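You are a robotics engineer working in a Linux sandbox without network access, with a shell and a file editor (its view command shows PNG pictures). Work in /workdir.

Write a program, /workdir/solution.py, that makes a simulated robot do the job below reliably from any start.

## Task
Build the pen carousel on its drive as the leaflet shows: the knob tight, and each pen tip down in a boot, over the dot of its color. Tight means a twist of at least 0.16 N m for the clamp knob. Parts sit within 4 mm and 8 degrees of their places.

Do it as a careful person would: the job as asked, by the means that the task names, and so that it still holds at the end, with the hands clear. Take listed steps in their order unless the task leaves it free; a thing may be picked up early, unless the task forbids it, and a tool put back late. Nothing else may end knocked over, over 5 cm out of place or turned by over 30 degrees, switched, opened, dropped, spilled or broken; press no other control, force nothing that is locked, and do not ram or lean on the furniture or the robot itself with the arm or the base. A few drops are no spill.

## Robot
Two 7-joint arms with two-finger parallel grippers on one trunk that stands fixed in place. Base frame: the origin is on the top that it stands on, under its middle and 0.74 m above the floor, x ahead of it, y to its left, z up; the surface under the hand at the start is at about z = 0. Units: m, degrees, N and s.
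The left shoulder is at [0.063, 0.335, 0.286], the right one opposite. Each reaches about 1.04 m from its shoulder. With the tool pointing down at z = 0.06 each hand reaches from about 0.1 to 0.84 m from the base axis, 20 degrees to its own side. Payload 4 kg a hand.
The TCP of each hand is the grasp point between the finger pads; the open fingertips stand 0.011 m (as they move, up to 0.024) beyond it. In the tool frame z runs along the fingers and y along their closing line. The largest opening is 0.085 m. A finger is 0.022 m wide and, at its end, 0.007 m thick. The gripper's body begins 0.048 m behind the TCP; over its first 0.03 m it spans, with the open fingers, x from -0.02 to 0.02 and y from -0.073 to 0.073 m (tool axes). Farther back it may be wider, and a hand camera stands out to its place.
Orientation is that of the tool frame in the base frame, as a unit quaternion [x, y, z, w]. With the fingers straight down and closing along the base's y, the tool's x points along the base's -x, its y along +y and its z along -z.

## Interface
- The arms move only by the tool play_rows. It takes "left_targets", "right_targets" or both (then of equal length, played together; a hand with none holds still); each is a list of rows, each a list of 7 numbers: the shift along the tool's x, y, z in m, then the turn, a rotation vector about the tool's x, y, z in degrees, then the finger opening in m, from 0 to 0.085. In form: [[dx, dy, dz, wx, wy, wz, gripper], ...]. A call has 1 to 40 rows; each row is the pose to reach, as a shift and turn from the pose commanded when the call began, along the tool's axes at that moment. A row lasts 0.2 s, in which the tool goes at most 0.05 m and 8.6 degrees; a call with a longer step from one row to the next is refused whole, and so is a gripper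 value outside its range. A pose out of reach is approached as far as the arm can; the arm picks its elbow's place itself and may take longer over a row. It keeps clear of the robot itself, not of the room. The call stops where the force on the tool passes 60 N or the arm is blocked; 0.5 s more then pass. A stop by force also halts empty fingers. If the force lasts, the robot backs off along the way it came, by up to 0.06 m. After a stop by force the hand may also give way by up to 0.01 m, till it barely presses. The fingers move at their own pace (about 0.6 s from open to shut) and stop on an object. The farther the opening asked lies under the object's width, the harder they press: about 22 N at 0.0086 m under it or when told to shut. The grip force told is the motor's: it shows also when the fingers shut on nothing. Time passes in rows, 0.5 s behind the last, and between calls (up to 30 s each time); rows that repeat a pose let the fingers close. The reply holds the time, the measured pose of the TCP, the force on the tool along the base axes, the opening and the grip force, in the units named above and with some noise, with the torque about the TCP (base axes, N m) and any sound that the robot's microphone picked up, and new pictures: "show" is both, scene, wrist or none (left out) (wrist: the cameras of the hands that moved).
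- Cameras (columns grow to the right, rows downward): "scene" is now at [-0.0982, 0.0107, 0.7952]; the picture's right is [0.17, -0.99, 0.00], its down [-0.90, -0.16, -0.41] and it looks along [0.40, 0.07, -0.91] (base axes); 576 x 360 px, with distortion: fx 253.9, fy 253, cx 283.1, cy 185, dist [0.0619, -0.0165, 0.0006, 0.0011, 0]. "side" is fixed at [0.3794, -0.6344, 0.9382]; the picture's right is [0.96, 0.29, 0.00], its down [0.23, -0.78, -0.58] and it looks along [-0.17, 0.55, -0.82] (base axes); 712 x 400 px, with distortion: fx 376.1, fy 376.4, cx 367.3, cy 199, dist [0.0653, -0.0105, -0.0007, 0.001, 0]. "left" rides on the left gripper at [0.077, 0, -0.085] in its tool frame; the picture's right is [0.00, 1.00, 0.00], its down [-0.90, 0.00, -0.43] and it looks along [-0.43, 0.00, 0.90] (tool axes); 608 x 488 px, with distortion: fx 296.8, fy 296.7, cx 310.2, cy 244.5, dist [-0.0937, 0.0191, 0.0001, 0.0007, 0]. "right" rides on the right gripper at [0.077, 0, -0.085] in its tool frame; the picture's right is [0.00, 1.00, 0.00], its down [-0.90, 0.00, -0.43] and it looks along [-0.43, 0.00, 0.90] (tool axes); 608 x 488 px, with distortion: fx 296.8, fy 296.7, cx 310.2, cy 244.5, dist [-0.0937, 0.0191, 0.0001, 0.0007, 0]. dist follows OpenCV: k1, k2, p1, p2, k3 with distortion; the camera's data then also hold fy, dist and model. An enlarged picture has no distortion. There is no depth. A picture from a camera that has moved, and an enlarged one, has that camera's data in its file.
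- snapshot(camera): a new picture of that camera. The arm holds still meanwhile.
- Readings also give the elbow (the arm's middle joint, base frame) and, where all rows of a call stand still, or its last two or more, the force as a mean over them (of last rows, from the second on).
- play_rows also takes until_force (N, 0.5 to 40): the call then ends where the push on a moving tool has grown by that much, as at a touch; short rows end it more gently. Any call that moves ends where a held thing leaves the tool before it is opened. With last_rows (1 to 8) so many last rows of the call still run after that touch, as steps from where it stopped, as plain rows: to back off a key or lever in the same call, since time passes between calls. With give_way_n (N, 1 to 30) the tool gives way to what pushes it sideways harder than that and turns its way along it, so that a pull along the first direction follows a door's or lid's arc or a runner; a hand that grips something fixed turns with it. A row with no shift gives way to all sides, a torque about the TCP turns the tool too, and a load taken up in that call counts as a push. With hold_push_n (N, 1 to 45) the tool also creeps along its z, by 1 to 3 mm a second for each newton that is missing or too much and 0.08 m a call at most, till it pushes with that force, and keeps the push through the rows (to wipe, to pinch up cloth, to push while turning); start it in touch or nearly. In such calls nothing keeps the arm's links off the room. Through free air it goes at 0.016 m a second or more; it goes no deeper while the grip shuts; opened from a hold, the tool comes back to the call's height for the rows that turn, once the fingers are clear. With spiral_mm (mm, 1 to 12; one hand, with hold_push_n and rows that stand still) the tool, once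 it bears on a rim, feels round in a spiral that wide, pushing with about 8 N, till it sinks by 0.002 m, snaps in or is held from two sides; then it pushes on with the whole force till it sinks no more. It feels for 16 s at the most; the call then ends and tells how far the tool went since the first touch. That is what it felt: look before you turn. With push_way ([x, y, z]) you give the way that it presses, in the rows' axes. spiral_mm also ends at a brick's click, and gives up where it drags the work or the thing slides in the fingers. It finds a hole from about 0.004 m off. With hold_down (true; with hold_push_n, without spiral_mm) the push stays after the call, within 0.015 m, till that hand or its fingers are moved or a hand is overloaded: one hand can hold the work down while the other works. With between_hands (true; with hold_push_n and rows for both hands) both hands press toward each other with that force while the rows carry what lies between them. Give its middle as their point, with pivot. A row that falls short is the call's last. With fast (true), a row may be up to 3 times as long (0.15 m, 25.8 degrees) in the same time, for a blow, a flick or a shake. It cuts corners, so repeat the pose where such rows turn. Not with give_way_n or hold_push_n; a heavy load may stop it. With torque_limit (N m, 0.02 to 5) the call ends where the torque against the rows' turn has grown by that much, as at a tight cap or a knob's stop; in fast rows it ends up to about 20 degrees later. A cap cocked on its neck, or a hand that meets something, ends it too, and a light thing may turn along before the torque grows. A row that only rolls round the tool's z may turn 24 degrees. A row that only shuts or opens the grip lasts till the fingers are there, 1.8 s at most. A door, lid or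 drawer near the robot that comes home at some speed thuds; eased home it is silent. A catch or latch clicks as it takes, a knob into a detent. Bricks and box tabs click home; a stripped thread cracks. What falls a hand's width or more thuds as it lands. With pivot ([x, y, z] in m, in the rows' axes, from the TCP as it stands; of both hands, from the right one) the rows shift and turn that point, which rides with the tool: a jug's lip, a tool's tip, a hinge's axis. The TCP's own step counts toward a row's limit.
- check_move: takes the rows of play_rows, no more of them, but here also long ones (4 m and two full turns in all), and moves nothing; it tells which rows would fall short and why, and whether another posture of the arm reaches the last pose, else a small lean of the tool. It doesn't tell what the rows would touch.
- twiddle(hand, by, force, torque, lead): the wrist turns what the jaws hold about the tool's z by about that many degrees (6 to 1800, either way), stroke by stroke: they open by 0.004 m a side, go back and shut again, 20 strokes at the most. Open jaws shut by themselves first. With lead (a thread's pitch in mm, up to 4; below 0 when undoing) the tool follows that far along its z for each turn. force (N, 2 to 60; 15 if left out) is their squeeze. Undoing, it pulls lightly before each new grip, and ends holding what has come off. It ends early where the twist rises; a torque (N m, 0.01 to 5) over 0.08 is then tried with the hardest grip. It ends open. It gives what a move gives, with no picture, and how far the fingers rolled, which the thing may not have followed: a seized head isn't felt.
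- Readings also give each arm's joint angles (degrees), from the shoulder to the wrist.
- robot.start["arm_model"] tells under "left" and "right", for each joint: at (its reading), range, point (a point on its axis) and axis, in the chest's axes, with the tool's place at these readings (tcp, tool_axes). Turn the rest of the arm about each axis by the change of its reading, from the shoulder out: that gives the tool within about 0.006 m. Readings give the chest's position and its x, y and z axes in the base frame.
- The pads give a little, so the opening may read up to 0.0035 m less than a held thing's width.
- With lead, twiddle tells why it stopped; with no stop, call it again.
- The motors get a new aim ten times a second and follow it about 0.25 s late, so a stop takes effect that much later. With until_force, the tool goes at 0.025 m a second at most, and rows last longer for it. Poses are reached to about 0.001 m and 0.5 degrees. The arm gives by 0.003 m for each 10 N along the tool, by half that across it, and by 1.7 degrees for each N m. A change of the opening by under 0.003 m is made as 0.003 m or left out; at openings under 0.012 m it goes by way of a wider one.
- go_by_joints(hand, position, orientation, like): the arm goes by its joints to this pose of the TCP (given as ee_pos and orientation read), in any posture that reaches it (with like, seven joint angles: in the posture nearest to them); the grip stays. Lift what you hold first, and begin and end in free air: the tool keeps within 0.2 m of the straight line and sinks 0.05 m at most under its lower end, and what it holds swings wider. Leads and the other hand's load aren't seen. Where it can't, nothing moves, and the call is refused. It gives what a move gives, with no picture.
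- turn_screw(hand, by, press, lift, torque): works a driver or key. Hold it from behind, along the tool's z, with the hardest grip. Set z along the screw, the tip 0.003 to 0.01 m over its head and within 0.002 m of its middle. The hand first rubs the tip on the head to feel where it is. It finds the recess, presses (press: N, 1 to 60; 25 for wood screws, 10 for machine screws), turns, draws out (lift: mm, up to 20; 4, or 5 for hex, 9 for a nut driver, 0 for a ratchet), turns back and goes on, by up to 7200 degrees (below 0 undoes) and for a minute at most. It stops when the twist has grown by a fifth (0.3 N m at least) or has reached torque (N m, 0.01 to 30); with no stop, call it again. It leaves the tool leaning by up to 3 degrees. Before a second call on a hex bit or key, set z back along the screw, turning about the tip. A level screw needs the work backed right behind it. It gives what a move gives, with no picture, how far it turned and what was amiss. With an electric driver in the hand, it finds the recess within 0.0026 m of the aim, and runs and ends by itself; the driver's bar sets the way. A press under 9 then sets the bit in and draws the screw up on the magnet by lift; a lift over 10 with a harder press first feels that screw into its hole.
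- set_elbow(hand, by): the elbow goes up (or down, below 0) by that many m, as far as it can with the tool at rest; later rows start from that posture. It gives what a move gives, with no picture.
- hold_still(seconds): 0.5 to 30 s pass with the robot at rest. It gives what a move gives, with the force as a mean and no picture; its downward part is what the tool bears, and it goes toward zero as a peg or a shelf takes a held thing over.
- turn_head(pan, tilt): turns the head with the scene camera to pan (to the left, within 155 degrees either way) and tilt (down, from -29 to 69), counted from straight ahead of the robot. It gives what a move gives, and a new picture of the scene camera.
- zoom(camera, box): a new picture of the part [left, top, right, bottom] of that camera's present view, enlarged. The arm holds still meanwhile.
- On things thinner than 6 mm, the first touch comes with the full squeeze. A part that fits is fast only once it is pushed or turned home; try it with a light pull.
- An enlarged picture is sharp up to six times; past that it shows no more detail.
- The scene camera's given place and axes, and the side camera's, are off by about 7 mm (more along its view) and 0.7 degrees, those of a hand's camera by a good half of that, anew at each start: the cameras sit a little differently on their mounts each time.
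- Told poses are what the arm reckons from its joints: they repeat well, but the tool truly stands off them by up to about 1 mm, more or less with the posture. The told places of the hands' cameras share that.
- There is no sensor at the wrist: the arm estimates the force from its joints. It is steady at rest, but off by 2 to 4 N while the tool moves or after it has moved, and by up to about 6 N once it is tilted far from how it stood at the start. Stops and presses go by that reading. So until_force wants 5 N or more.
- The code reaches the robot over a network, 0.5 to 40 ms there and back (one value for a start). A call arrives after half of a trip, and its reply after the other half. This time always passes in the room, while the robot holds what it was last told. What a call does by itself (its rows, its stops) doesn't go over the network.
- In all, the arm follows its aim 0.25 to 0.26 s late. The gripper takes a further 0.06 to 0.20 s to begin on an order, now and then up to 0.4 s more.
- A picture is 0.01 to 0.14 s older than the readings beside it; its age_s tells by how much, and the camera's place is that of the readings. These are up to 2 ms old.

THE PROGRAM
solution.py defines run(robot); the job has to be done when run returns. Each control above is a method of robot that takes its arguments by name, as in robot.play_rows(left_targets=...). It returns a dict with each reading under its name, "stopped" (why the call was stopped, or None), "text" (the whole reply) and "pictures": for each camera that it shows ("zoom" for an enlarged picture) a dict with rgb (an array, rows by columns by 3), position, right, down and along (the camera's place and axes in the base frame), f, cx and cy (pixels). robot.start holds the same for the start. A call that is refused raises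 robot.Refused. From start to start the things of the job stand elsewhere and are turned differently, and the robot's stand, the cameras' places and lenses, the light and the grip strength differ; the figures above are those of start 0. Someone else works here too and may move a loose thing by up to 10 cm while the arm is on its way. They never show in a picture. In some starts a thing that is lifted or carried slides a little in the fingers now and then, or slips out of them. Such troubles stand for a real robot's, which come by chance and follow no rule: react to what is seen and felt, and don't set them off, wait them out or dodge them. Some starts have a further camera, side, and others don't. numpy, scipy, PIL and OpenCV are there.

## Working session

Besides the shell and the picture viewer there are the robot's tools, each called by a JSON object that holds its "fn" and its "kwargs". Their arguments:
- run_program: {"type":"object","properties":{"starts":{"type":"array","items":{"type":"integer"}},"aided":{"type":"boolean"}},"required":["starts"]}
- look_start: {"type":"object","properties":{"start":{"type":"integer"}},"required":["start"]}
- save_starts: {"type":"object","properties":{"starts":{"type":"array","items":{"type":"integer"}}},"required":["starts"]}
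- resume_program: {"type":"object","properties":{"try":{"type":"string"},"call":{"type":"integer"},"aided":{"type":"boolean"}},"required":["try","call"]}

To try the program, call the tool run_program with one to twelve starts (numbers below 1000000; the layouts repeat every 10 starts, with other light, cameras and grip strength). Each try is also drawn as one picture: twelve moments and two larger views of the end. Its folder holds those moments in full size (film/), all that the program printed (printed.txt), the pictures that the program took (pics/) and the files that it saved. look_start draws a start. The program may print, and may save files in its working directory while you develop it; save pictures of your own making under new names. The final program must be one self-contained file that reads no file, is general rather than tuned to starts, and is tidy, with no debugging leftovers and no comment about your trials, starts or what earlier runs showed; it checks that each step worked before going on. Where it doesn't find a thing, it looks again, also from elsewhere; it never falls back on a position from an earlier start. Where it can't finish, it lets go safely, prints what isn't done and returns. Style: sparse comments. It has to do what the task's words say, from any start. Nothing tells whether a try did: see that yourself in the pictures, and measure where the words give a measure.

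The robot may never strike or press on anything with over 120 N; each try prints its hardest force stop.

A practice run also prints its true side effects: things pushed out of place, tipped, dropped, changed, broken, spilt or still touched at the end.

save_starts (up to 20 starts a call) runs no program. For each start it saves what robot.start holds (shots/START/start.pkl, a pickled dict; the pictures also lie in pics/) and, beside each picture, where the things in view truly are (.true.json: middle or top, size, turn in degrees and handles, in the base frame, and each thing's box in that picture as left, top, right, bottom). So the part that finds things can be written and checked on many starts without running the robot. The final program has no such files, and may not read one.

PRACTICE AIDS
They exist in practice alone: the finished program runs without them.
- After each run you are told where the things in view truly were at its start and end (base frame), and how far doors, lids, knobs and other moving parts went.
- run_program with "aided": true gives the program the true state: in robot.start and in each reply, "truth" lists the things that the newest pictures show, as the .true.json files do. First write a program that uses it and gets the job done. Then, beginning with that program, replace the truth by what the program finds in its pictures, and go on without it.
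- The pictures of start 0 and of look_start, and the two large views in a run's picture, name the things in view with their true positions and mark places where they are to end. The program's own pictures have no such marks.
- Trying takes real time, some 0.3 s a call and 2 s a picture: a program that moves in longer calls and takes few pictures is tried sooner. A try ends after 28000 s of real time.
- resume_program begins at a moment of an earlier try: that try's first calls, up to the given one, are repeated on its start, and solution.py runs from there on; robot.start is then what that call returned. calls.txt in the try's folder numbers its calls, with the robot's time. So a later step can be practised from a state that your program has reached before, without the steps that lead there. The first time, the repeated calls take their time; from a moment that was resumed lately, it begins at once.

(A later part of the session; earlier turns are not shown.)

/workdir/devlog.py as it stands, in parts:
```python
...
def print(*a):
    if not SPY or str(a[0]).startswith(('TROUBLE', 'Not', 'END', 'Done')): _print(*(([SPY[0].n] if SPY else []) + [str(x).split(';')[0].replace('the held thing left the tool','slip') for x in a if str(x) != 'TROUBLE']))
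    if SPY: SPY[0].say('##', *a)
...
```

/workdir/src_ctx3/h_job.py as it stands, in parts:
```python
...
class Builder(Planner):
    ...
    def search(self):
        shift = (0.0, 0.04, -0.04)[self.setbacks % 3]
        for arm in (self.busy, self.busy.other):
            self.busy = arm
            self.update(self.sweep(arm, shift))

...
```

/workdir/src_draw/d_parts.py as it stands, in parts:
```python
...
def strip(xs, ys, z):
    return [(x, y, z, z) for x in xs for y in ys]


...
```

{"fn": "run_program", "kwargs": {"starts": [20,21,23,24,25,27,28,29], "aided": true}}

```text
start 20: the program ran to its end; ended at 730 s after 342 calls; force stops 0; side effects: none; picture: runs/045_start20/film.png
truly, at the start (base frame, m): carousel wheel middle [0.402, 0.28, 0.012], turned -96.0 degrees; rubber boot middle [0.392, -0.106, 0.01], turned -179.0 degrees; rubber boot middle [0.278, 0.223, 0.01], turned 129.0 degrees; rubber boot middle [0.204, 0.172, 0.01], turned 59.0 degrees; rubber boot middle [0.088, 0.145, 0.01], turned 167.0 degrees; rubber boot middle [0.504, -0.044, 0.01], turned -12.0 degrees; rubber boot middle [0.363, 0.143, 0.01], turned -75.0 degrees; rubber boot middle [0.26, 0.283, 0.01], turned -19.0 degrees; rubber boot middle [0.205, 0.334, 0.01], turned 7.0 degrees; spacer sleeve middle [0.408, -0.165, 0.009], turned -179.0 degrees; pen guide middle [0.502, -0.292, 0.01], turned 74.0 degrees; black plotter pen middle [0.303, -0.112, 0.007], turned -82.0 degrees; red plotter pen middle [0.095, -0.148, 0.008], turned 164.0 degrees; green plotter pen middle [0.293, -0.089, 0.007], turned -123.0 degrees; blue plotter pen middle [0.215, 0.068, 0.008], turned 151.0 degrees; purple plotter pen middle [0.141, 0.033, 0.008], turned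 95.0 degrees
truly, at the end (base frame, m): carousel wheel middle [0.402, 0.28, 0.012], turned -96.0 degrees; rubber boot middle [0.392, -0.106, 0.01], turned -179.0 degrees; rubber boot middle [0.278, 0.223, 0.01], turned 129.0 degrees; rubber boot middle [0.204, 0.172, 0.01], turned 59.0 degrees; rubber boot middle [0.088, 0.145, 0.01], turned 167.0 degrees; rubber boot middle [0.504, -0.044, 0.01], turned -12.0 degrees; rubber boot middle [0.363, 0.143, 0.01], turned -75.0 degrees; rubber boot middle [0.26, 0.283, 0.01], turned -19.0 degrees; rubber boot middle [0.205, 0.334, 0.01], turned 7.0 degrees; spacer sleeve middle [0.48, 0.152, 0.009], turned -119.0 degrees; pen guide middle [0.502, -0.292, 0.01], turned 74.0 degrees; black plotter pen middle [0.303, -0.112, 0.007], turned -82.0 degrees; red plotter pen middle [0.242, -0.209, 0.007], turned 119.0 degrees; green plotter pen middle [0.293, -0.089, 0.007], turned -123.0 degrees; blue plotter pen middle [0.318, -0.171, 0.008], turned -37.0 degrees; purple plotter pen middle [0.143, 0.066, 0.008], turned 90.0 degrees
88 END 7 nib 14 noplan 
158 END 5 nib 8 noplan ss
249 END 1 cap 16 ok 3 ssg
341 END 2 nib 15 ok 2 sg

start 21: the program ran to its end; ended at 745 s after 353 calls; force stops 0; side effects: none; picture: runs/045_start21/film.png
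truly, at the start (base frame, m): carousel wheel middle [0.416, 0.243, 0.012], turned -17.0 degrees; rubber boot middle [0.169, 0.156, 0.01], turned -105.0 degrees; rubber boot middle [0.112, 0.211, 0.01], turned -127.0 degrees; rubber boot middle [0.383, 0.049, 0.01], turned 162.0 degrees; rubber boot middle [0.209, 0.309, 0.01], turned 144.0 degrees; rubber boot middle [0.281, -0.126, 0.01], turned 162.0 degrees; rubber boot middle [0.358, 0.393, 0.01], turned 50.0 degrees; rubber boot middle [0.244, 0.217, 0.01], turned 157.0 degrees; rubber boot middle [0.111, 0.066, 0.01], turned -14.0 degrees; spacer sleeve middle [0.411, 0.005, 0.009], turned -43.0 degrees; pen guide middle [0.238, -0.403, 0.01], turned 131.0 degrees; black plotter pen middle [0.155, -0.094, 0.008], turned 88.0 degrees; red plotter pen middle [0.319, -0.243, 0.008], turned -88.0 degrees; green plotter pen middle [0.012, -0.219, 0.008], turned 154.0 degrees; blue plotter pen middle [0.401, -0.041, 0.008], turned -98.0 degrees; purple plotter pen middle [0.289, -0.188, 0.008], turned -59.0 degrees
truly, at the end (base frame, m): carousel wheel middle [0.416, 0.243, 0.012], turned -17.0 degrees; rubber boot middle [0.169, 0.156, 0.01], turned -105.0 degrees; rubber boot middle [0.112, 0.211, 0.01], turned -127.0 degrees; rubber boot middle [0.383, 0.049, 0.01], turned 162.0 degrees; rubber boot middle [0.209, 0.309, 0.01], turned 144.0 degrees; rubber boot middle [0.281, -0.126, 0.01], turned 162.0 degrees; rubber boot middle [0.358, 0.393, 0.01], turned 50.0 degrees; rubber boot middle [0.244, 0.217, 0.01], turned 157.0 degrees; rubber boot middle [0.111, 0.066, 0.01], turned -14.0 degrees; spacer sleeve middle [0.411, 0.005, 0.009], turned -43.0 degrees; pen guide middle [0.45, -0.419, 0.01],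 turned 90.0 degrees; black plotter pen middle [0.417, 0.471, 0.008], turned -150.0 degrees; red plotter pen middle [0.276, -0.266, 0.007], turned -174.0 degrees; green plotter pen middle [0.012, -0.219, 0.008], turned 154.0 degrees; blue plotter pen middle [0.477, -0.083, 0.008], turned 70.0 degrees; purple plotter pen middle [0.419, -0.142, 0.008], turned -31.0 degrees
88 END 5 nib 10 ok 0 
163 END 1 nib 10 ok 2 sg
290 END 3 nib 9 ok 0

start 23: the program ran to its end; ended at 854 s after 401 calls; force stops 0; side effects: none; picture: runs/045_start23/film.png
truly, at the start (base frame, m): carousel wheel middle [0.405, 0.199, 0.012], turned 120.0 degrees; rubber boot middle [0.205, -0.071, 0.01], turned -69.0 degrees; rubber boot middle [0.301, 0.347, 0.01], turned 62.0 degrees; rubber boot middle [0.361, 0.085, 0.01], turned -155.0 degrees; rubber boot middle [0.199, 0.152, 0.01], turned 98.0 degrees; rubber boot middle [0.177, 0.023, 0.01], turned 50.0 degrees; rubber boot middle [0.522, -0.124, 0.01], turned 162.0 degrees; rubber boot middle [0.406, 0.086, 0.01], turned 79.0 degrees; rubber boot middle [0.175, -0.034, 0.01], turned 33.0 degrees; spacer sleeve middle [0.17, -0.339, 0.009], turned -120.0 degrees; pen guide middle [0.464, -0.334, 0.01], turned 136.0 degrees; black plotter pen middle [0.475, -0.042, 0.008], turned 96.0 degrees; red plotter pen middle [0.358, -0.173, 0.008], turned -1.0 degrees; green plotter pen middle [0.322, -0.387, 0.008], turned 129.0 degrees; blue plotter pen middle [0.134, -0.126, 0.008], turned 174.0 degrees; purple plotter pen middle [0.21, -0.416, 0.008], turned 90.0 degrees
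truly, at the end (base frame, m): carousel wheel middle [0.405, 0.199, 0.012], turned 120.0 degrees; rubber boot middle [0.205, -0.071, 0.01], turned -69.0 degrees; rubber boot middle [0.301, 0.347, 0.01], turned 62.0 degrees; rubber boot middle [0.361, 0.085, 0.01], turned -155.0 degrees; rubber boot middle [0.199, 0.152, 0.01], turned 98.0 degrees; rubber boot middle [0.177, 0.023, 0.01], turned 50.0 degrees; rubber boot middle [0.522, -0.124, 0.01], turned 162.0 degrees; rubber boot middle [0.406, 0.086, 0.01], turned 79.0 degrees; rubber boot middle [0.175, -0.034, 0.01], turned 33.0 degrees; spacer sleeve middle [0.452, 0.36, 0.009], turned -15.0 degrees; pen guide middle [0.464, -0.334, 0.01], turned 136.0 degrees; black plotter pen middle [0.475, -0.042, 0.008], turned 96.0 degrees; red plotter pen middle [0.426, -0.177, 0.008], turned -66.0 degrees; green plotter pen middle [0.309, -0.303, 0.008], turned -140.0 degrees; blue plotter pen middle [0.171, -0.204, 0.007], turned 6.0 degrees; purple plotter pen middle [0.206, -0.33, 0.007], turned 130.0 degrees
93 END 0 nib 15 ok 0 
156 END 1 nib 14 noplan s
279 END 5 nib 14 ok 3 sgg
390 END 6 nib 11 noplan ss

start 24: the program ran to its end; ended at 1094 s after 533 calls; force stops 0; side effects: none; picture: runs/045_start24/film.png
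truly, at the start (base frame, m): carousel wheel middle [0.352, 0.257, 0.012], turned 7.0 degrees; rubber boot middle [0.402, 0.028, 0.01], turned -6.0 degrees; rubber boot middle [0.142, 0.118, 0.01], turned -35.0 degrees; rubber boot middle [0.408, 0.118, 0.01], turned 2.0 degrees; rubber boot middle [0.183, -0.086, 0.01], turned -161.0 degrees; rubber boot middle [0.374, -0.215, 0.01], turned -140.0 degrees; rubber boot middle [0.338, 0.091, 0.01], turned 144.0 degrees; rubber boot middle [0.265, 0.092, 0.01], turned -130.0 degrees; rubber boot middle [0.339, 0.139, 0.01], turned 11.0 degrees; spacer sleeve middle [0.496, -0.04, 0.009], turned 176.0 degrees; pen guide middle [0.374, -0.329, 0.01], turned 172.0 degrees; black plotter pen middle [0.487, -0.227, 0.008], turned -127.0 degrees; red plotter pen middle [0.209, -0.213, 0.008], turned 120.0 degrees; green plotter pen middle [0.154, -0.302, 0.008], turned 94.0 degrees; blue plotter pen middle [0.133, -0.015, 0.008], turned 148.0 degrees; purple plotter pen middle [0.33, -0.42, 0.008], turned 87.0 degrees
truly, at the end (base frame, m): carousel wheel middle [0.352, 0.257, 0.012], turned 7.0 degrees; rubber boot middle [0.402, 0.028, 0.01], turned -6.0 degrees; rubber boot middle [0.142, 0.118, 0.01], turned -35.0 degrees; rubber boot middle [0.408, 0.118, 0.01], turned 2.0 degrees; rubber boot middle [0.183, -0.086, 0.01], turned -161.0 degrees; rubber boot middle [0.374, -0.215, 0.01], turned -140.0 degrees; rubber boot middle [0.338, 0.091, 0.01], turned 144.0 degrees; rubber boot middle [0.265, 0.092, 0.01], turned -130.0 degrees; rubber boot middle [0.339, 0.139, 0.01], turned 11.0 degrees; spacer sleeve middle [0.496, -0.04, 0.009], turned 176.0 degrees; pen guide middle [0.51, -0.421, 0.01], turned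 135.0 degrees; black plotter pen middle [0.487, -0.227, 0.008], turned -127.0 degrees; red plotter pen middle [0.156, -0.185, 0.008], turned -123.0 degrees; green plotter pen middle [0.135, -0.3, 0.007], turned 86.0 degrees; blue plotter pen middle [0.118, 0.019, 0.008], turned 58.0 degrees; purple plotter pen middle [0.397, -0.484, 0.008], turned -132.0 degrees
174 END 1 nib 12 ok 2 sg
307 END 0 nib 8 ok 2 sg
378 END 5 cap 15 ok 2 sg
532 END 7 nib 13 ok 5 sssg

start 25: the program ran to its end; ended at 888 s after 422 calls; force stops 0; side effects: none; picture: runs/045_start25/film.png
truly, at the start (base frame, m): carousel wheel middle [0.341, 0.339, 0.012], turned -149.0 degrees; rubber boot middle [0.452, 0.002, 0.01], turned 173.0 degrees; rubber boot middle [0.459, 0.09, 0.01], turned 163.0 degrees; rubber boot middle [0.168, 0.005, 0.01], turned -9.0 degrees; rubber boot middle [0.386, 0.098, 0.01], turned 28.0 degrees; rubber boot middle [0.292, 0.111, 0.01], turned 165.0 degrees; rubber boot middle [0.522, -0.039, 0.01], turned 159.0 degrees; rubber boot middle [0.435, -0.039, 0.01], turned 3.0 degrees; rubber boot middle [0.149, 0.223, 0.01], turned 70.0 degrees; spacer sleeve middle [0.199, -0.166, 0.009], turned 119.0 degrees; pen guide middle [0.403, -0.289, 0.01], turned -28.0 degrees; black plotter pen middle [0.391, -0.174, 0.008], turned 132.0 degrees; red plotter pen middle [0.209, -0.317, 0.008], turned 8.0 degrees; green plotter pen middle [0.122, -0.02, 0.008], turned -15.0 degrees; blue plotter pen middle [0.134, -0.231, 0.008], turned -35.0 degrees; purple plotter pen middle [0.43, -0.43, 0.008], turned -147.0 degrees
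truly, at the end (base frame, m): carousel wheel middle [0.341, 0.339, 0.012], turned -149.0 degrees; rubber boot middle [0.452, 0.002, 0.01], turned 173.0 degrees; rubber boot middle [0.459, 0.09, 0.01], turned 163.0 degrees; rubber boot middle [0.168, 0.005, 0.01], turned -9.0 degrees; rubber boot middle [0.386, 0.098, 0.01], turned 28.0 degrees; rubber boot middle [0.292, 0.111, 0.01], turned 165.0 degrees; rubber boot middle [0.522, -0.039, 0.01], turned 159.0 degrees; rubber boot middle [0.435, -0.039, 0.01], turned 3.0 degrees; rubber boot middle [0.149, 0.223, 0.01], turned 70.0 degrees; spacer sleeve middle [0.45, 0.211, 0.009], turned 148.0 degrees; pen guide middle [0.51, -0.359, 0.01], turned -30.0 degrees; black plotter pen middle [0.354, -0.251, 0.008], turned -22.0 degrees; red plotter pen middle [0.209, -0.317, 0.008], turned 8.0 degrees; green plotter pen middle [0.281, 0.209, 0.007], turned -118.0 degrees; blue plotter pen middle [0.304, -0.471, 0.008], turned -68.0 degrees; purple plotter pen middle [0.423, -0.487, 0.008], turned -148.0 degrees
211 END 0 nib 11 ok 2 sg
301 END 7 nib 10 ok 3 ssg
391 END 2 nib 10 ok 3 ssg

start 27: the program ran to its end; ended at 824 s after 328 calls; force stops 0; side effects: none; picture: runs/045_start27/film.png
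truly, at the start (base frame, m): carousel wheel middle [0.399, 0.086, 0.012], turned -165.0 degrees; rubber boot middle [0.253, 0.246, 0.01], turned 8.0 degrees; rubber boot middle [0.475, -0.06, 0.01], turned -89.0 degrees; rubber boot middle [0.235, 0.048, 0.01], turned 130.0 degrees; rubber boot middle [0.127, 0.039, 0.01], turned -14.0 degrees; rubber boot middle [0.415, -0.202, 0.01], turned 59.0 degrees; rubber boot middle [0.446, -0.022, 0.01], turned 20.0 degrees; rubber boot middle [0.305, 0.194, 0.01], turned -176.0 degrees; rubber boot middle [0.439, 0.222, 0.01], turned 179.0 degrees; spacer sleeve middle [0.345, -0.203, 0.009], turned 18.0 degrees; pen guide middle [0.348, -0.295, 0.01], turned 179.0 degrees; black plotter pen middle [0.379, -0.068, 0.008], turned 50.0 degrees; red plotter pen middle [0.135, -0.159, 0.008], turned 90.0 degrees; green plotter pen middle [0.124, -0.046, 0.008], turned 124.0 degrees; blue plotter pen middle [0.018, -0.103, 0.008], turned -58.0 degrees; purple plotter pen middle [0.184, -0.422, 0.007], turned 90.0 degrees
truly, at the end (base frame, m): carousel wheel middle [0.399, 0.086, 0.012], turned -165.0 degrees; rubber boot middle [0.253, 0.246, 0.01], turned 8.0 degrees; rubber boot middle [0.475, -0.06, 0.01], turned -89.0 degrees; rubber boot middle [0.235, 0.048, 0.01], turned 130.0 degrees; rubber boot middle [0.127, 0.039, 0.01], turned -14.0 degrees; rubber boot middle [0.415, -0.202, 0.01], turned 59.0 degrees; rubber boot middle [0.446, -0.022, 0.01], turned 20.0 degrees; rubber boot middle [0.305, 0.194, 0.01], turned -176.0 degrees; rubber boot middle [0.439, 0.222, 0.01], turned 179.0 degrees; spacer sleeve middle [0.377, -0.144, 0.009], turned 12.0 degrees; pen guide middle [0.45, -0.48, 0.01], turned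 150.0 degrees; black plotter pen middle [0.442, 0.333, 0.008], turned 60.0 degrees; red plotter pen middle [0.246, -0.288, 0.007], turned 105.0 degrees; green plotter pen middle [0.138, -0.186, 0.008], turned 161.0 degrees; blue plotter pen middle [0.018, -0.103, 0.008], turned -58.0 degrees; purple plotter pen middle [0.184, -0.422, 0.007], turned 90.0 degrees
175 END 5 cap 12 unseen s
302 END 3 nib 12 fail ss

start 28: the program ran to its end; ended at 997 s after 470 calls; force stops 0; side effects: none; picture: runs/045_start28/film.png
truly, at the start (base frame, m): carousel wheel middle [0.392, 0.195, 0.012], turned 167.0 degrees; rubber boot middle [0.25, 0.142, 0.01], turned -14.0 degrees; rubber boot middle [0.287, 0.295, 0.01], turned -151.0 degrees; rubber boot middle [0.151, 0.227, 0.01], turned 110.0 degrees; rubber boot middle [0.092, 0.125, 0.01], turned -53.0 degrees; rubber boot middle [0.182, -0.047, 0.01], turned 15.0 degrees; rubber boot middle [0.547, 0.161, 0.01], turned 64.0 degrees; rubber boot middle [0.395, 0.049, 0.01], turned 84.0 degrees; rubber boot middle [0.297, 0.074, 0.01], turned 3.0 degrees; spacer sleeve middle [0.525, 0.068, 0.009], turned -142.0 degrees; pen guide middle [0.404, -0.296, 0.01], turned 5.0 degrees; black plotter pen middle [0.25, -0.436, 0.008], turned 79.0 degrees; red plotter pen middle [0.161, -0.111, 0.008], turned -8.0 degrees; green plotter pen middle [0.421, -0.437, 0.008], turned 157.0 degrees; blue plotter pen middle [0.514, -0.277, 0.008], turned -176.0 degrees; purple plotter pen middle [0.097, -0.215, 0.008], turned 92.0 degrees
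truly, at the end (base frame, m): carousel wheel middle [0.392, 0.195, 0.012], turned 167.0 degrees; rubber boot middle [0.25, 0.142, 0.01], turned -14.0 degrees; rubber boot middle [0.287, 0.295, 0.01], turned -151.0 degrees; rubber boot middle [0.151, 0.227, 0.01], turned 110.0 degrees; rubber boot middle [0.092, 0.125, 0.01], turned -53.0 degrees; rubber boot middle [0.182, -0.047, 0.01], turned 15.0 degrees; rubber boot middle [0.547, 0.161, 0.01], turned 64.0 degrees; rubber boot middle [0.395, 0.049, 0.01], turned 84.0 degrees; rubber boot middle [0.297, 0.074, 0.01], turned 3.0 degrees; spacer sleeve middle [0.525, 0.068, 0.009], turned -142.0 degrees; pen guide middle [0.509, -0.48, 0.01], turned -30.0 degrees; black plotter pen middle [0.25, -0.436, 0.008], turned 79.0 degrees; red plotter pen middle [0.447, 0.353, 0.008], turned 175.0 degrees; green plotter pen middle [0.421, -0.437, 0.008], turned 157.0 degrees; blue plotter pen middle [0.296, -0.343, 0.007], turned 83.0 degrees; purple plotter pen middle [0.154, -0.184, 0.007], turned -119.0 degrees
222 END 3 nib 11 unseen 
293 END 5 nib 14 ok 2 sg
398 END 0 cap 13 ok 4 ssgg
469 END 7 cap 12 noplan ss

start 29: the program ran to its end; ended at 925 s after 420 calls; force stops 0; side effects: none; picture: runs/045_start29/film.png
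truly, at the start (base frame, m): carousel wheel middle [0.466, 0.274, 0.012], turned -86.0 degrees; rubber boot middle [0.253, 0.186, 0.01], turned -47.0 degrees; rubber boot middle [0.433, 0.078, 0.01], turned -55.0 degrees; rubber boot middle [0.353, 0.104, 0.01], turned 38.0 degrees; rubber boot middle [0.295, 0.3, 0.01], turned 9.0 degrees; rubber boot middle [0.287, -0.126, 0.01], turned 14.0 degrees; rubber boot middle [0.358, -0.177, 0.01], turned -98.0 degrees; rubber boot middle [0.213, 0.114, 0.01], turned -35.0 degrees; rubber boot middle [0.201, 0.016, 0.01], turned 41.0 degrees; spacer sleeve middle [0.42, 0.157, 0.009], turned -129.0 degrees; pen guide middle [0.452, -0.418, 0.01], turned -63.0 degrees; black plotter pen middle [0.212, -0.374, 0.008], turned -74.0 degrees; red plotter pen middle [0.374, -0.124, 0.008], turned 52.0 degrees; green plotter pen middle [0.409, -0.073, 0.008], turned 154.0 degrees; blue plotter pen middle [0.481, -0.131, 0.008], turned -21.0 degrees; purple plotter pen middle [0.136, -0.219, 0.008], turned -90.0 degrees
truly, at the end (base frame, m): carousel wheel middle [0.466, 0.274, 0.012], turned -86.0 degrees; rubber boot middle [0.253, 0.186, 0.01], turned -47.0 degrees; rubber boot middle [0.433, 0.078, 0.01], turned -55.0 degrees; rubber boot middle [0.353, 0.104, 0.01], turned 38.0 degrees; rubber boot middle [0.295, 0.3, 0.01], turned 9.0 degrees; rubber boot middle [0.287, -0.126, 0.01], turned 14.0 degrees; rubber boot middle [0.357, -0.176, 0.01], turned -99.0 degrees; rubber boot middle [0.213, 0.114, 0.01], turned -35.0 degrees; rubber boot middle [0.201, 0.016, 0.01], turned 41.0 degrees; spacer sleeve middle [0.42, 0.157, 0.009], turned -129.0 degrees; pen guide middle [0.452, -0.418, 0.01], turned -63.0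 degrees; black plotter pen middle [0.212, -0.374, 0.008], turned -74.0 degrees; red plotter pen middle [0.303, -0.29, 0.007], turned 125.0 degrees; green plotter pen middle [0.409, -0.073, 0.008], turned 154.0 degrees; blue plotter pen middle [0.306, -0.236, 0.007], turned -80.0 degrees; purple plotter pen middle [0.142, -0.209, 0.008], turned 87.0 degrees
108 END 0 nib 14 ok 2 sg
220 END 1 nib 11 ok 2 sg
369 END 5 cap 15 ok 4 sss
419 END 7 nib 12 noplan s
```

```bash
cd /workdir; python3 - <<'E'
import re,glob,pickle,numpy as np
for f in sorted(glob.glob('runs/045_*/trace.txt')):
    buf=[]
    for l in open(f):
        if not l.startswith('##'): continue
        l=re.sub(r'\s+',' ',l[2:]).strip().replace('[ ','[')
        if l.startswith('TRIAL'): buf=[l]
        elif buf and l.startswith('END'):
            if not re.search(r'ok [02] ?(sg)?$',l): print(f[14:16],l,'|',buf[0][6:]); [print('    ',b[:110]) for b in buf[1:][:9]]
            buf=[]
        elif buf and l.startswith(('nudge','sticking','trouble','take')):
            if l.startswith('nudge'):
                m=re.findall(r'\[([^\]]*)\]',l); l='swing '+l.split()[2][0]+' '+l.split()[4]+' pen '+str(np.round(np.array(m[0].split(),float)[:2]*1000).astype(int))+' by %.0f'%(1000*float(m[1].split()[1]))+' from '+str(np.round(np.array(m[2].split(),float)[:2]*1000).astype(int))+' t'+l.split()[-1]
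            buf.append(l)
E
```

```text
20 END 7 nib 14 noplan | 7 nib 14 [0.3139 -0.1779 0.0082] -127
     sticking [0.3139 -0.1783] -127 109 0.74;
     trouble there is no good grip on the blue pen
20 END 5 nib 8 noplan ss | 5 nib 8 [0.2419 -0.1947 0.0082] -55
     sticking [0.2401 -0.1924] -54 31 0.92;
     swing l 9.3 pen [ 237 -195] by -38 from [ 220 -148] t0
     sticking [0.2498 -0.1987] -7 10 0.88;
     swing l 10.2 pen [ 248 -207] by -19 from [ 220 -178] t0
     sticking [0.2507 -0.2119] -7 19 0.88;
     trouble there is no good grip on the red pen
20 END 1 cap 16 ok 3 ssg | 1 cap 16 [0.2287 -0.2799 0.0082] -121
     swing l 10.2 pen [ 228 -280] by 27 from [ 220 -317] t0
     sticking [0.237 -0.2636] -149 120 0.80;
     swing l 10.3 pen [ 236 -263] by 22 from [ 220 -294] t0
     sticking [0.2405 -0.2579] 172 113 0.94;
     take pen 1 left cost 3.7 [0.2403 -0.2577 0.0082] 0.012 0.024 0
23 END 1 nib 14 noplan s | 1 nib 14 [0.2528 -0.2391 0.0082] -31
     sticking [0.249 -0.2364] -30 19 0.84;
     swing l 9.6 pen [ 249 -236] by -25 from [ 220 -202] t0
     sticking [0.2555 -0.239 ] -6 10 0.81;
     trouble the orange pen isn't where it was
     sticking [0.2555 -0.2365] -1 9 0.87;
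     trouble there is no good grip on the orange pen
23 END 5 nib 14 ok 3 sgg | 5 nib 14 [0.3022 -0.243 0.0082] -145
     sticking [0.3108 -0.2486] -124 21 0.80;
     swing r 9.0 pen [ 315 -247] by -37 from [ 331 -201] t0
     sticking [0.3045 -0.2561] -167 53 0.82;
     take pen 5 right cost 5.9 [0.3041 -0.2564 0.0082] 0.0055 0.0175 0
     take pen 5 right cost 0.3 [0.4222 -0.1774 0.0082] 0.012 0.024 0
23 END 6 nib 11 noplan ss | 6 nib 11 [0.3095 -0.3033 0.0082] 137
     sticking [0.3117 -0.3041] 132 73 0.52;
     swing r 9.4 pen [ 311 -302] by 34 from [ 332 -345] t0
     sticking [0.3256 -0.3128] 86 129 0.25;
     swing r 9.1 pen [ 326 -313] by -28 from [ 332 -275] t0
     sticking [0.3181 -0.3428] -109 41 0.31;
     sticking [0.3279 -0.3167] 80 77 0.26;
     sticking [0.3266 -0.2887] 89 73 0.26;
24 END 7 nib 13 ok 5 sssg | 7 nib 13 [0.2491 -0.3361 0.0082] 39
     sticking [0.2336 -0.3577] 32 122 0.81;
     swing l 11.8 pen [ 244 -357] by 21 from [ 220 -384] t0
     swing l 11.7 pen [ 234 -341] by 26 from [ 220 -373] t0
     swing l 12.2 pen [ 242 -327] by 21 from [ 216 -354] t0
     take pen 7 left cost 5.1 [0.2329 -0.3118 0.0081] 0.012 0.016 0
     trouble the blue pen isn't where it was
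25 END 7 nib 10 ok 3 ssg | 7 nib 10 [0.3216 -0.2837 0.0082] -107
     swing r 9.3 pen [ 322 -283] by -40 from [ 332 -234] t0
     swing r 9.1 pen [ 313 -299] by -25 from [ 332 -264] t0
     sticking [0.3103 -0.3073] -179 95 0.78;
     take pen 7 right cost 2.9 [0.3105 -0.3075 0.0082] 0.012 0.024 0
25 END 2 nib 10 ok 3 ssg | 2 nib 10 [0.2368 -0.23 0.0082] -62
     swing l 9.5 pen [ 237 -230] by -37 from [ 221 -183] t0
     sticking [0.2446 -0.242 ] -20 49 0.84;
     swing l 10.4 pen [ 244 -242] by -20 from [ 221 -212] t0
     sticking [0.2511 -0.2458] 0 23 0.84;
     take pen 2 left cost 6.8 [0.2526 -0.2443 0.0082] 0.0055 0.0175 0
27 END 5 cap 12 unseen s | 5 cap 12 [0.2605 -0.28 0.0082] 36
     sticking [0.2608 -0.2793] 29 82 0.55;
     swing l 9.8 pen [ 260 -280] by -23 from [ 280 -247] t0
     sticking [0.2138 -0.4191] 3 8 0.46;
     sticking [0.2664 -0.2701] 95 21 0.31;
     sticking [0.2543 -0.2808] -15 24 0.35;
     sticking [0.2356 -0.4103] -91 3 0.53;
     sticking [0.235 -0.2299] 85 7 0.43;
     sticking [0.214 -0.4175] -1 8 0.54;
27 END 3 nib 12 fail ss | 3 nib 12 [0.2497 -0.3502 0.0082] 148
     sticking [0.2752 -0.3545] -67 186 0.36;
     swing r 10.1 pen [ 265 -355] by 29 from [ 284 -393] t-8
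     sticking [0.2772 -0.3556] 89 166 0.30;
     trouble the yellow pen isn't where it was
     sticking [0.2764 -0.3536] 90 173 0.41;
     trouble the yellow pen isn't where it was
     sticking [0.2765 -0.3528] 89 191 0.37;
     trouble the yellow pen isn't where it was
     sticking [0.2764 -0.3532] 90 179 0.41;
28 END 3 nib 11 unseen | 3 nib 11 [0.3039 -0.2979 0.0082] -140
     sticking [0.3263 -0.2949] 95 85 0.28;
     sticking [0.3269 -0.2785] 85 15 0.44;
     sticking [0.3108 -0.2679] -41 18 0.59;
     sticking [0.3054 -0.3195] -129 2 0.30;
     sticking [0.2893 -0.2218] 173 8 0.37;
     trouble the yellow pen isn't where it was
     sticking [0.3271 -0.2954] 98 89 0.29;
     sticking [0.311 -0.3035] -123 31 0.46;
     sticking [0.3183 -0.3136] -104 8 0.32;
28 END 0 cap 13 ok 4 ssgg | 0 cap 13 [0.2336 -0.3658 0.0082] -126
     swing l 11.9 pen [ 233 -365] by 27 from [ 221 -398] t0
     swing l 12.5 pen [ 240 -350] by 20 from [ 221 -376] t0
     sticking [0.2439 -0.3465] 167 43 0.96;
     take pen 0 left cost 8.1 [0.2436 -0.3464 0.0082] 0.012 0.019 0
     trouble the fingers didn't get down to the purple pen
     take pen 0 left cost 10.0 [0.2433 -0.346 0.0082] 0.012 0.019 0
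28 END 7 cap 12 noplan ss | 7 cap 12 [0.321 -0.3699 0.0082] -60
     sticking [0.3216 -0.3701] -59 220 0.69;
     swing r 9.1 pen [ 321 -370] by 28 from [ 333 -408] t0
     sticking [0.3106 -0.3513] -36 114 0.64;
     swing r 9.1 pen [ 311 -351] by 24 from [ 333 -384] t0
     sticking [0.3038 -0.3477] -4 20 0.68;
29 END 5 cap 15 ok 4 sss | 5 cap 15 [0.3235 -0.3226 0.0082] -64
     sticking [0.3263 -0.3249] -72 267 0.39;
     swing r 9.1 pen [ 323 -322] by 28 from [ 331 -359] t0
     sticking [0.3198 -0.305 ] -37 126 0.42;
     swing r 9.2 pen [ 316 -302] by 26 from [ 331 -336] t0
     sticking [0.3192 -0.2844] -44 129 0.34;
     swing r 9.2 pen [ 316 -284] by 25 from [ 331 -318] t0
     sticking [0.3229 -0.2927] 99 68 0.25;
     sticking [0.3244 -0.2923] 98 86 0.27;
     sticking [0.3252 -0.2907] 88 162 0.28;
29 END 7 nib 12 noplan s | 7 nib 12 [0.298 -0.2359 0.0082] -153
     sticking [0.2995 -0.2347] -149 5 0.82;
     swing r 9.1 pen [ 301 -234] by -24 from [ 331 -200] t0
```

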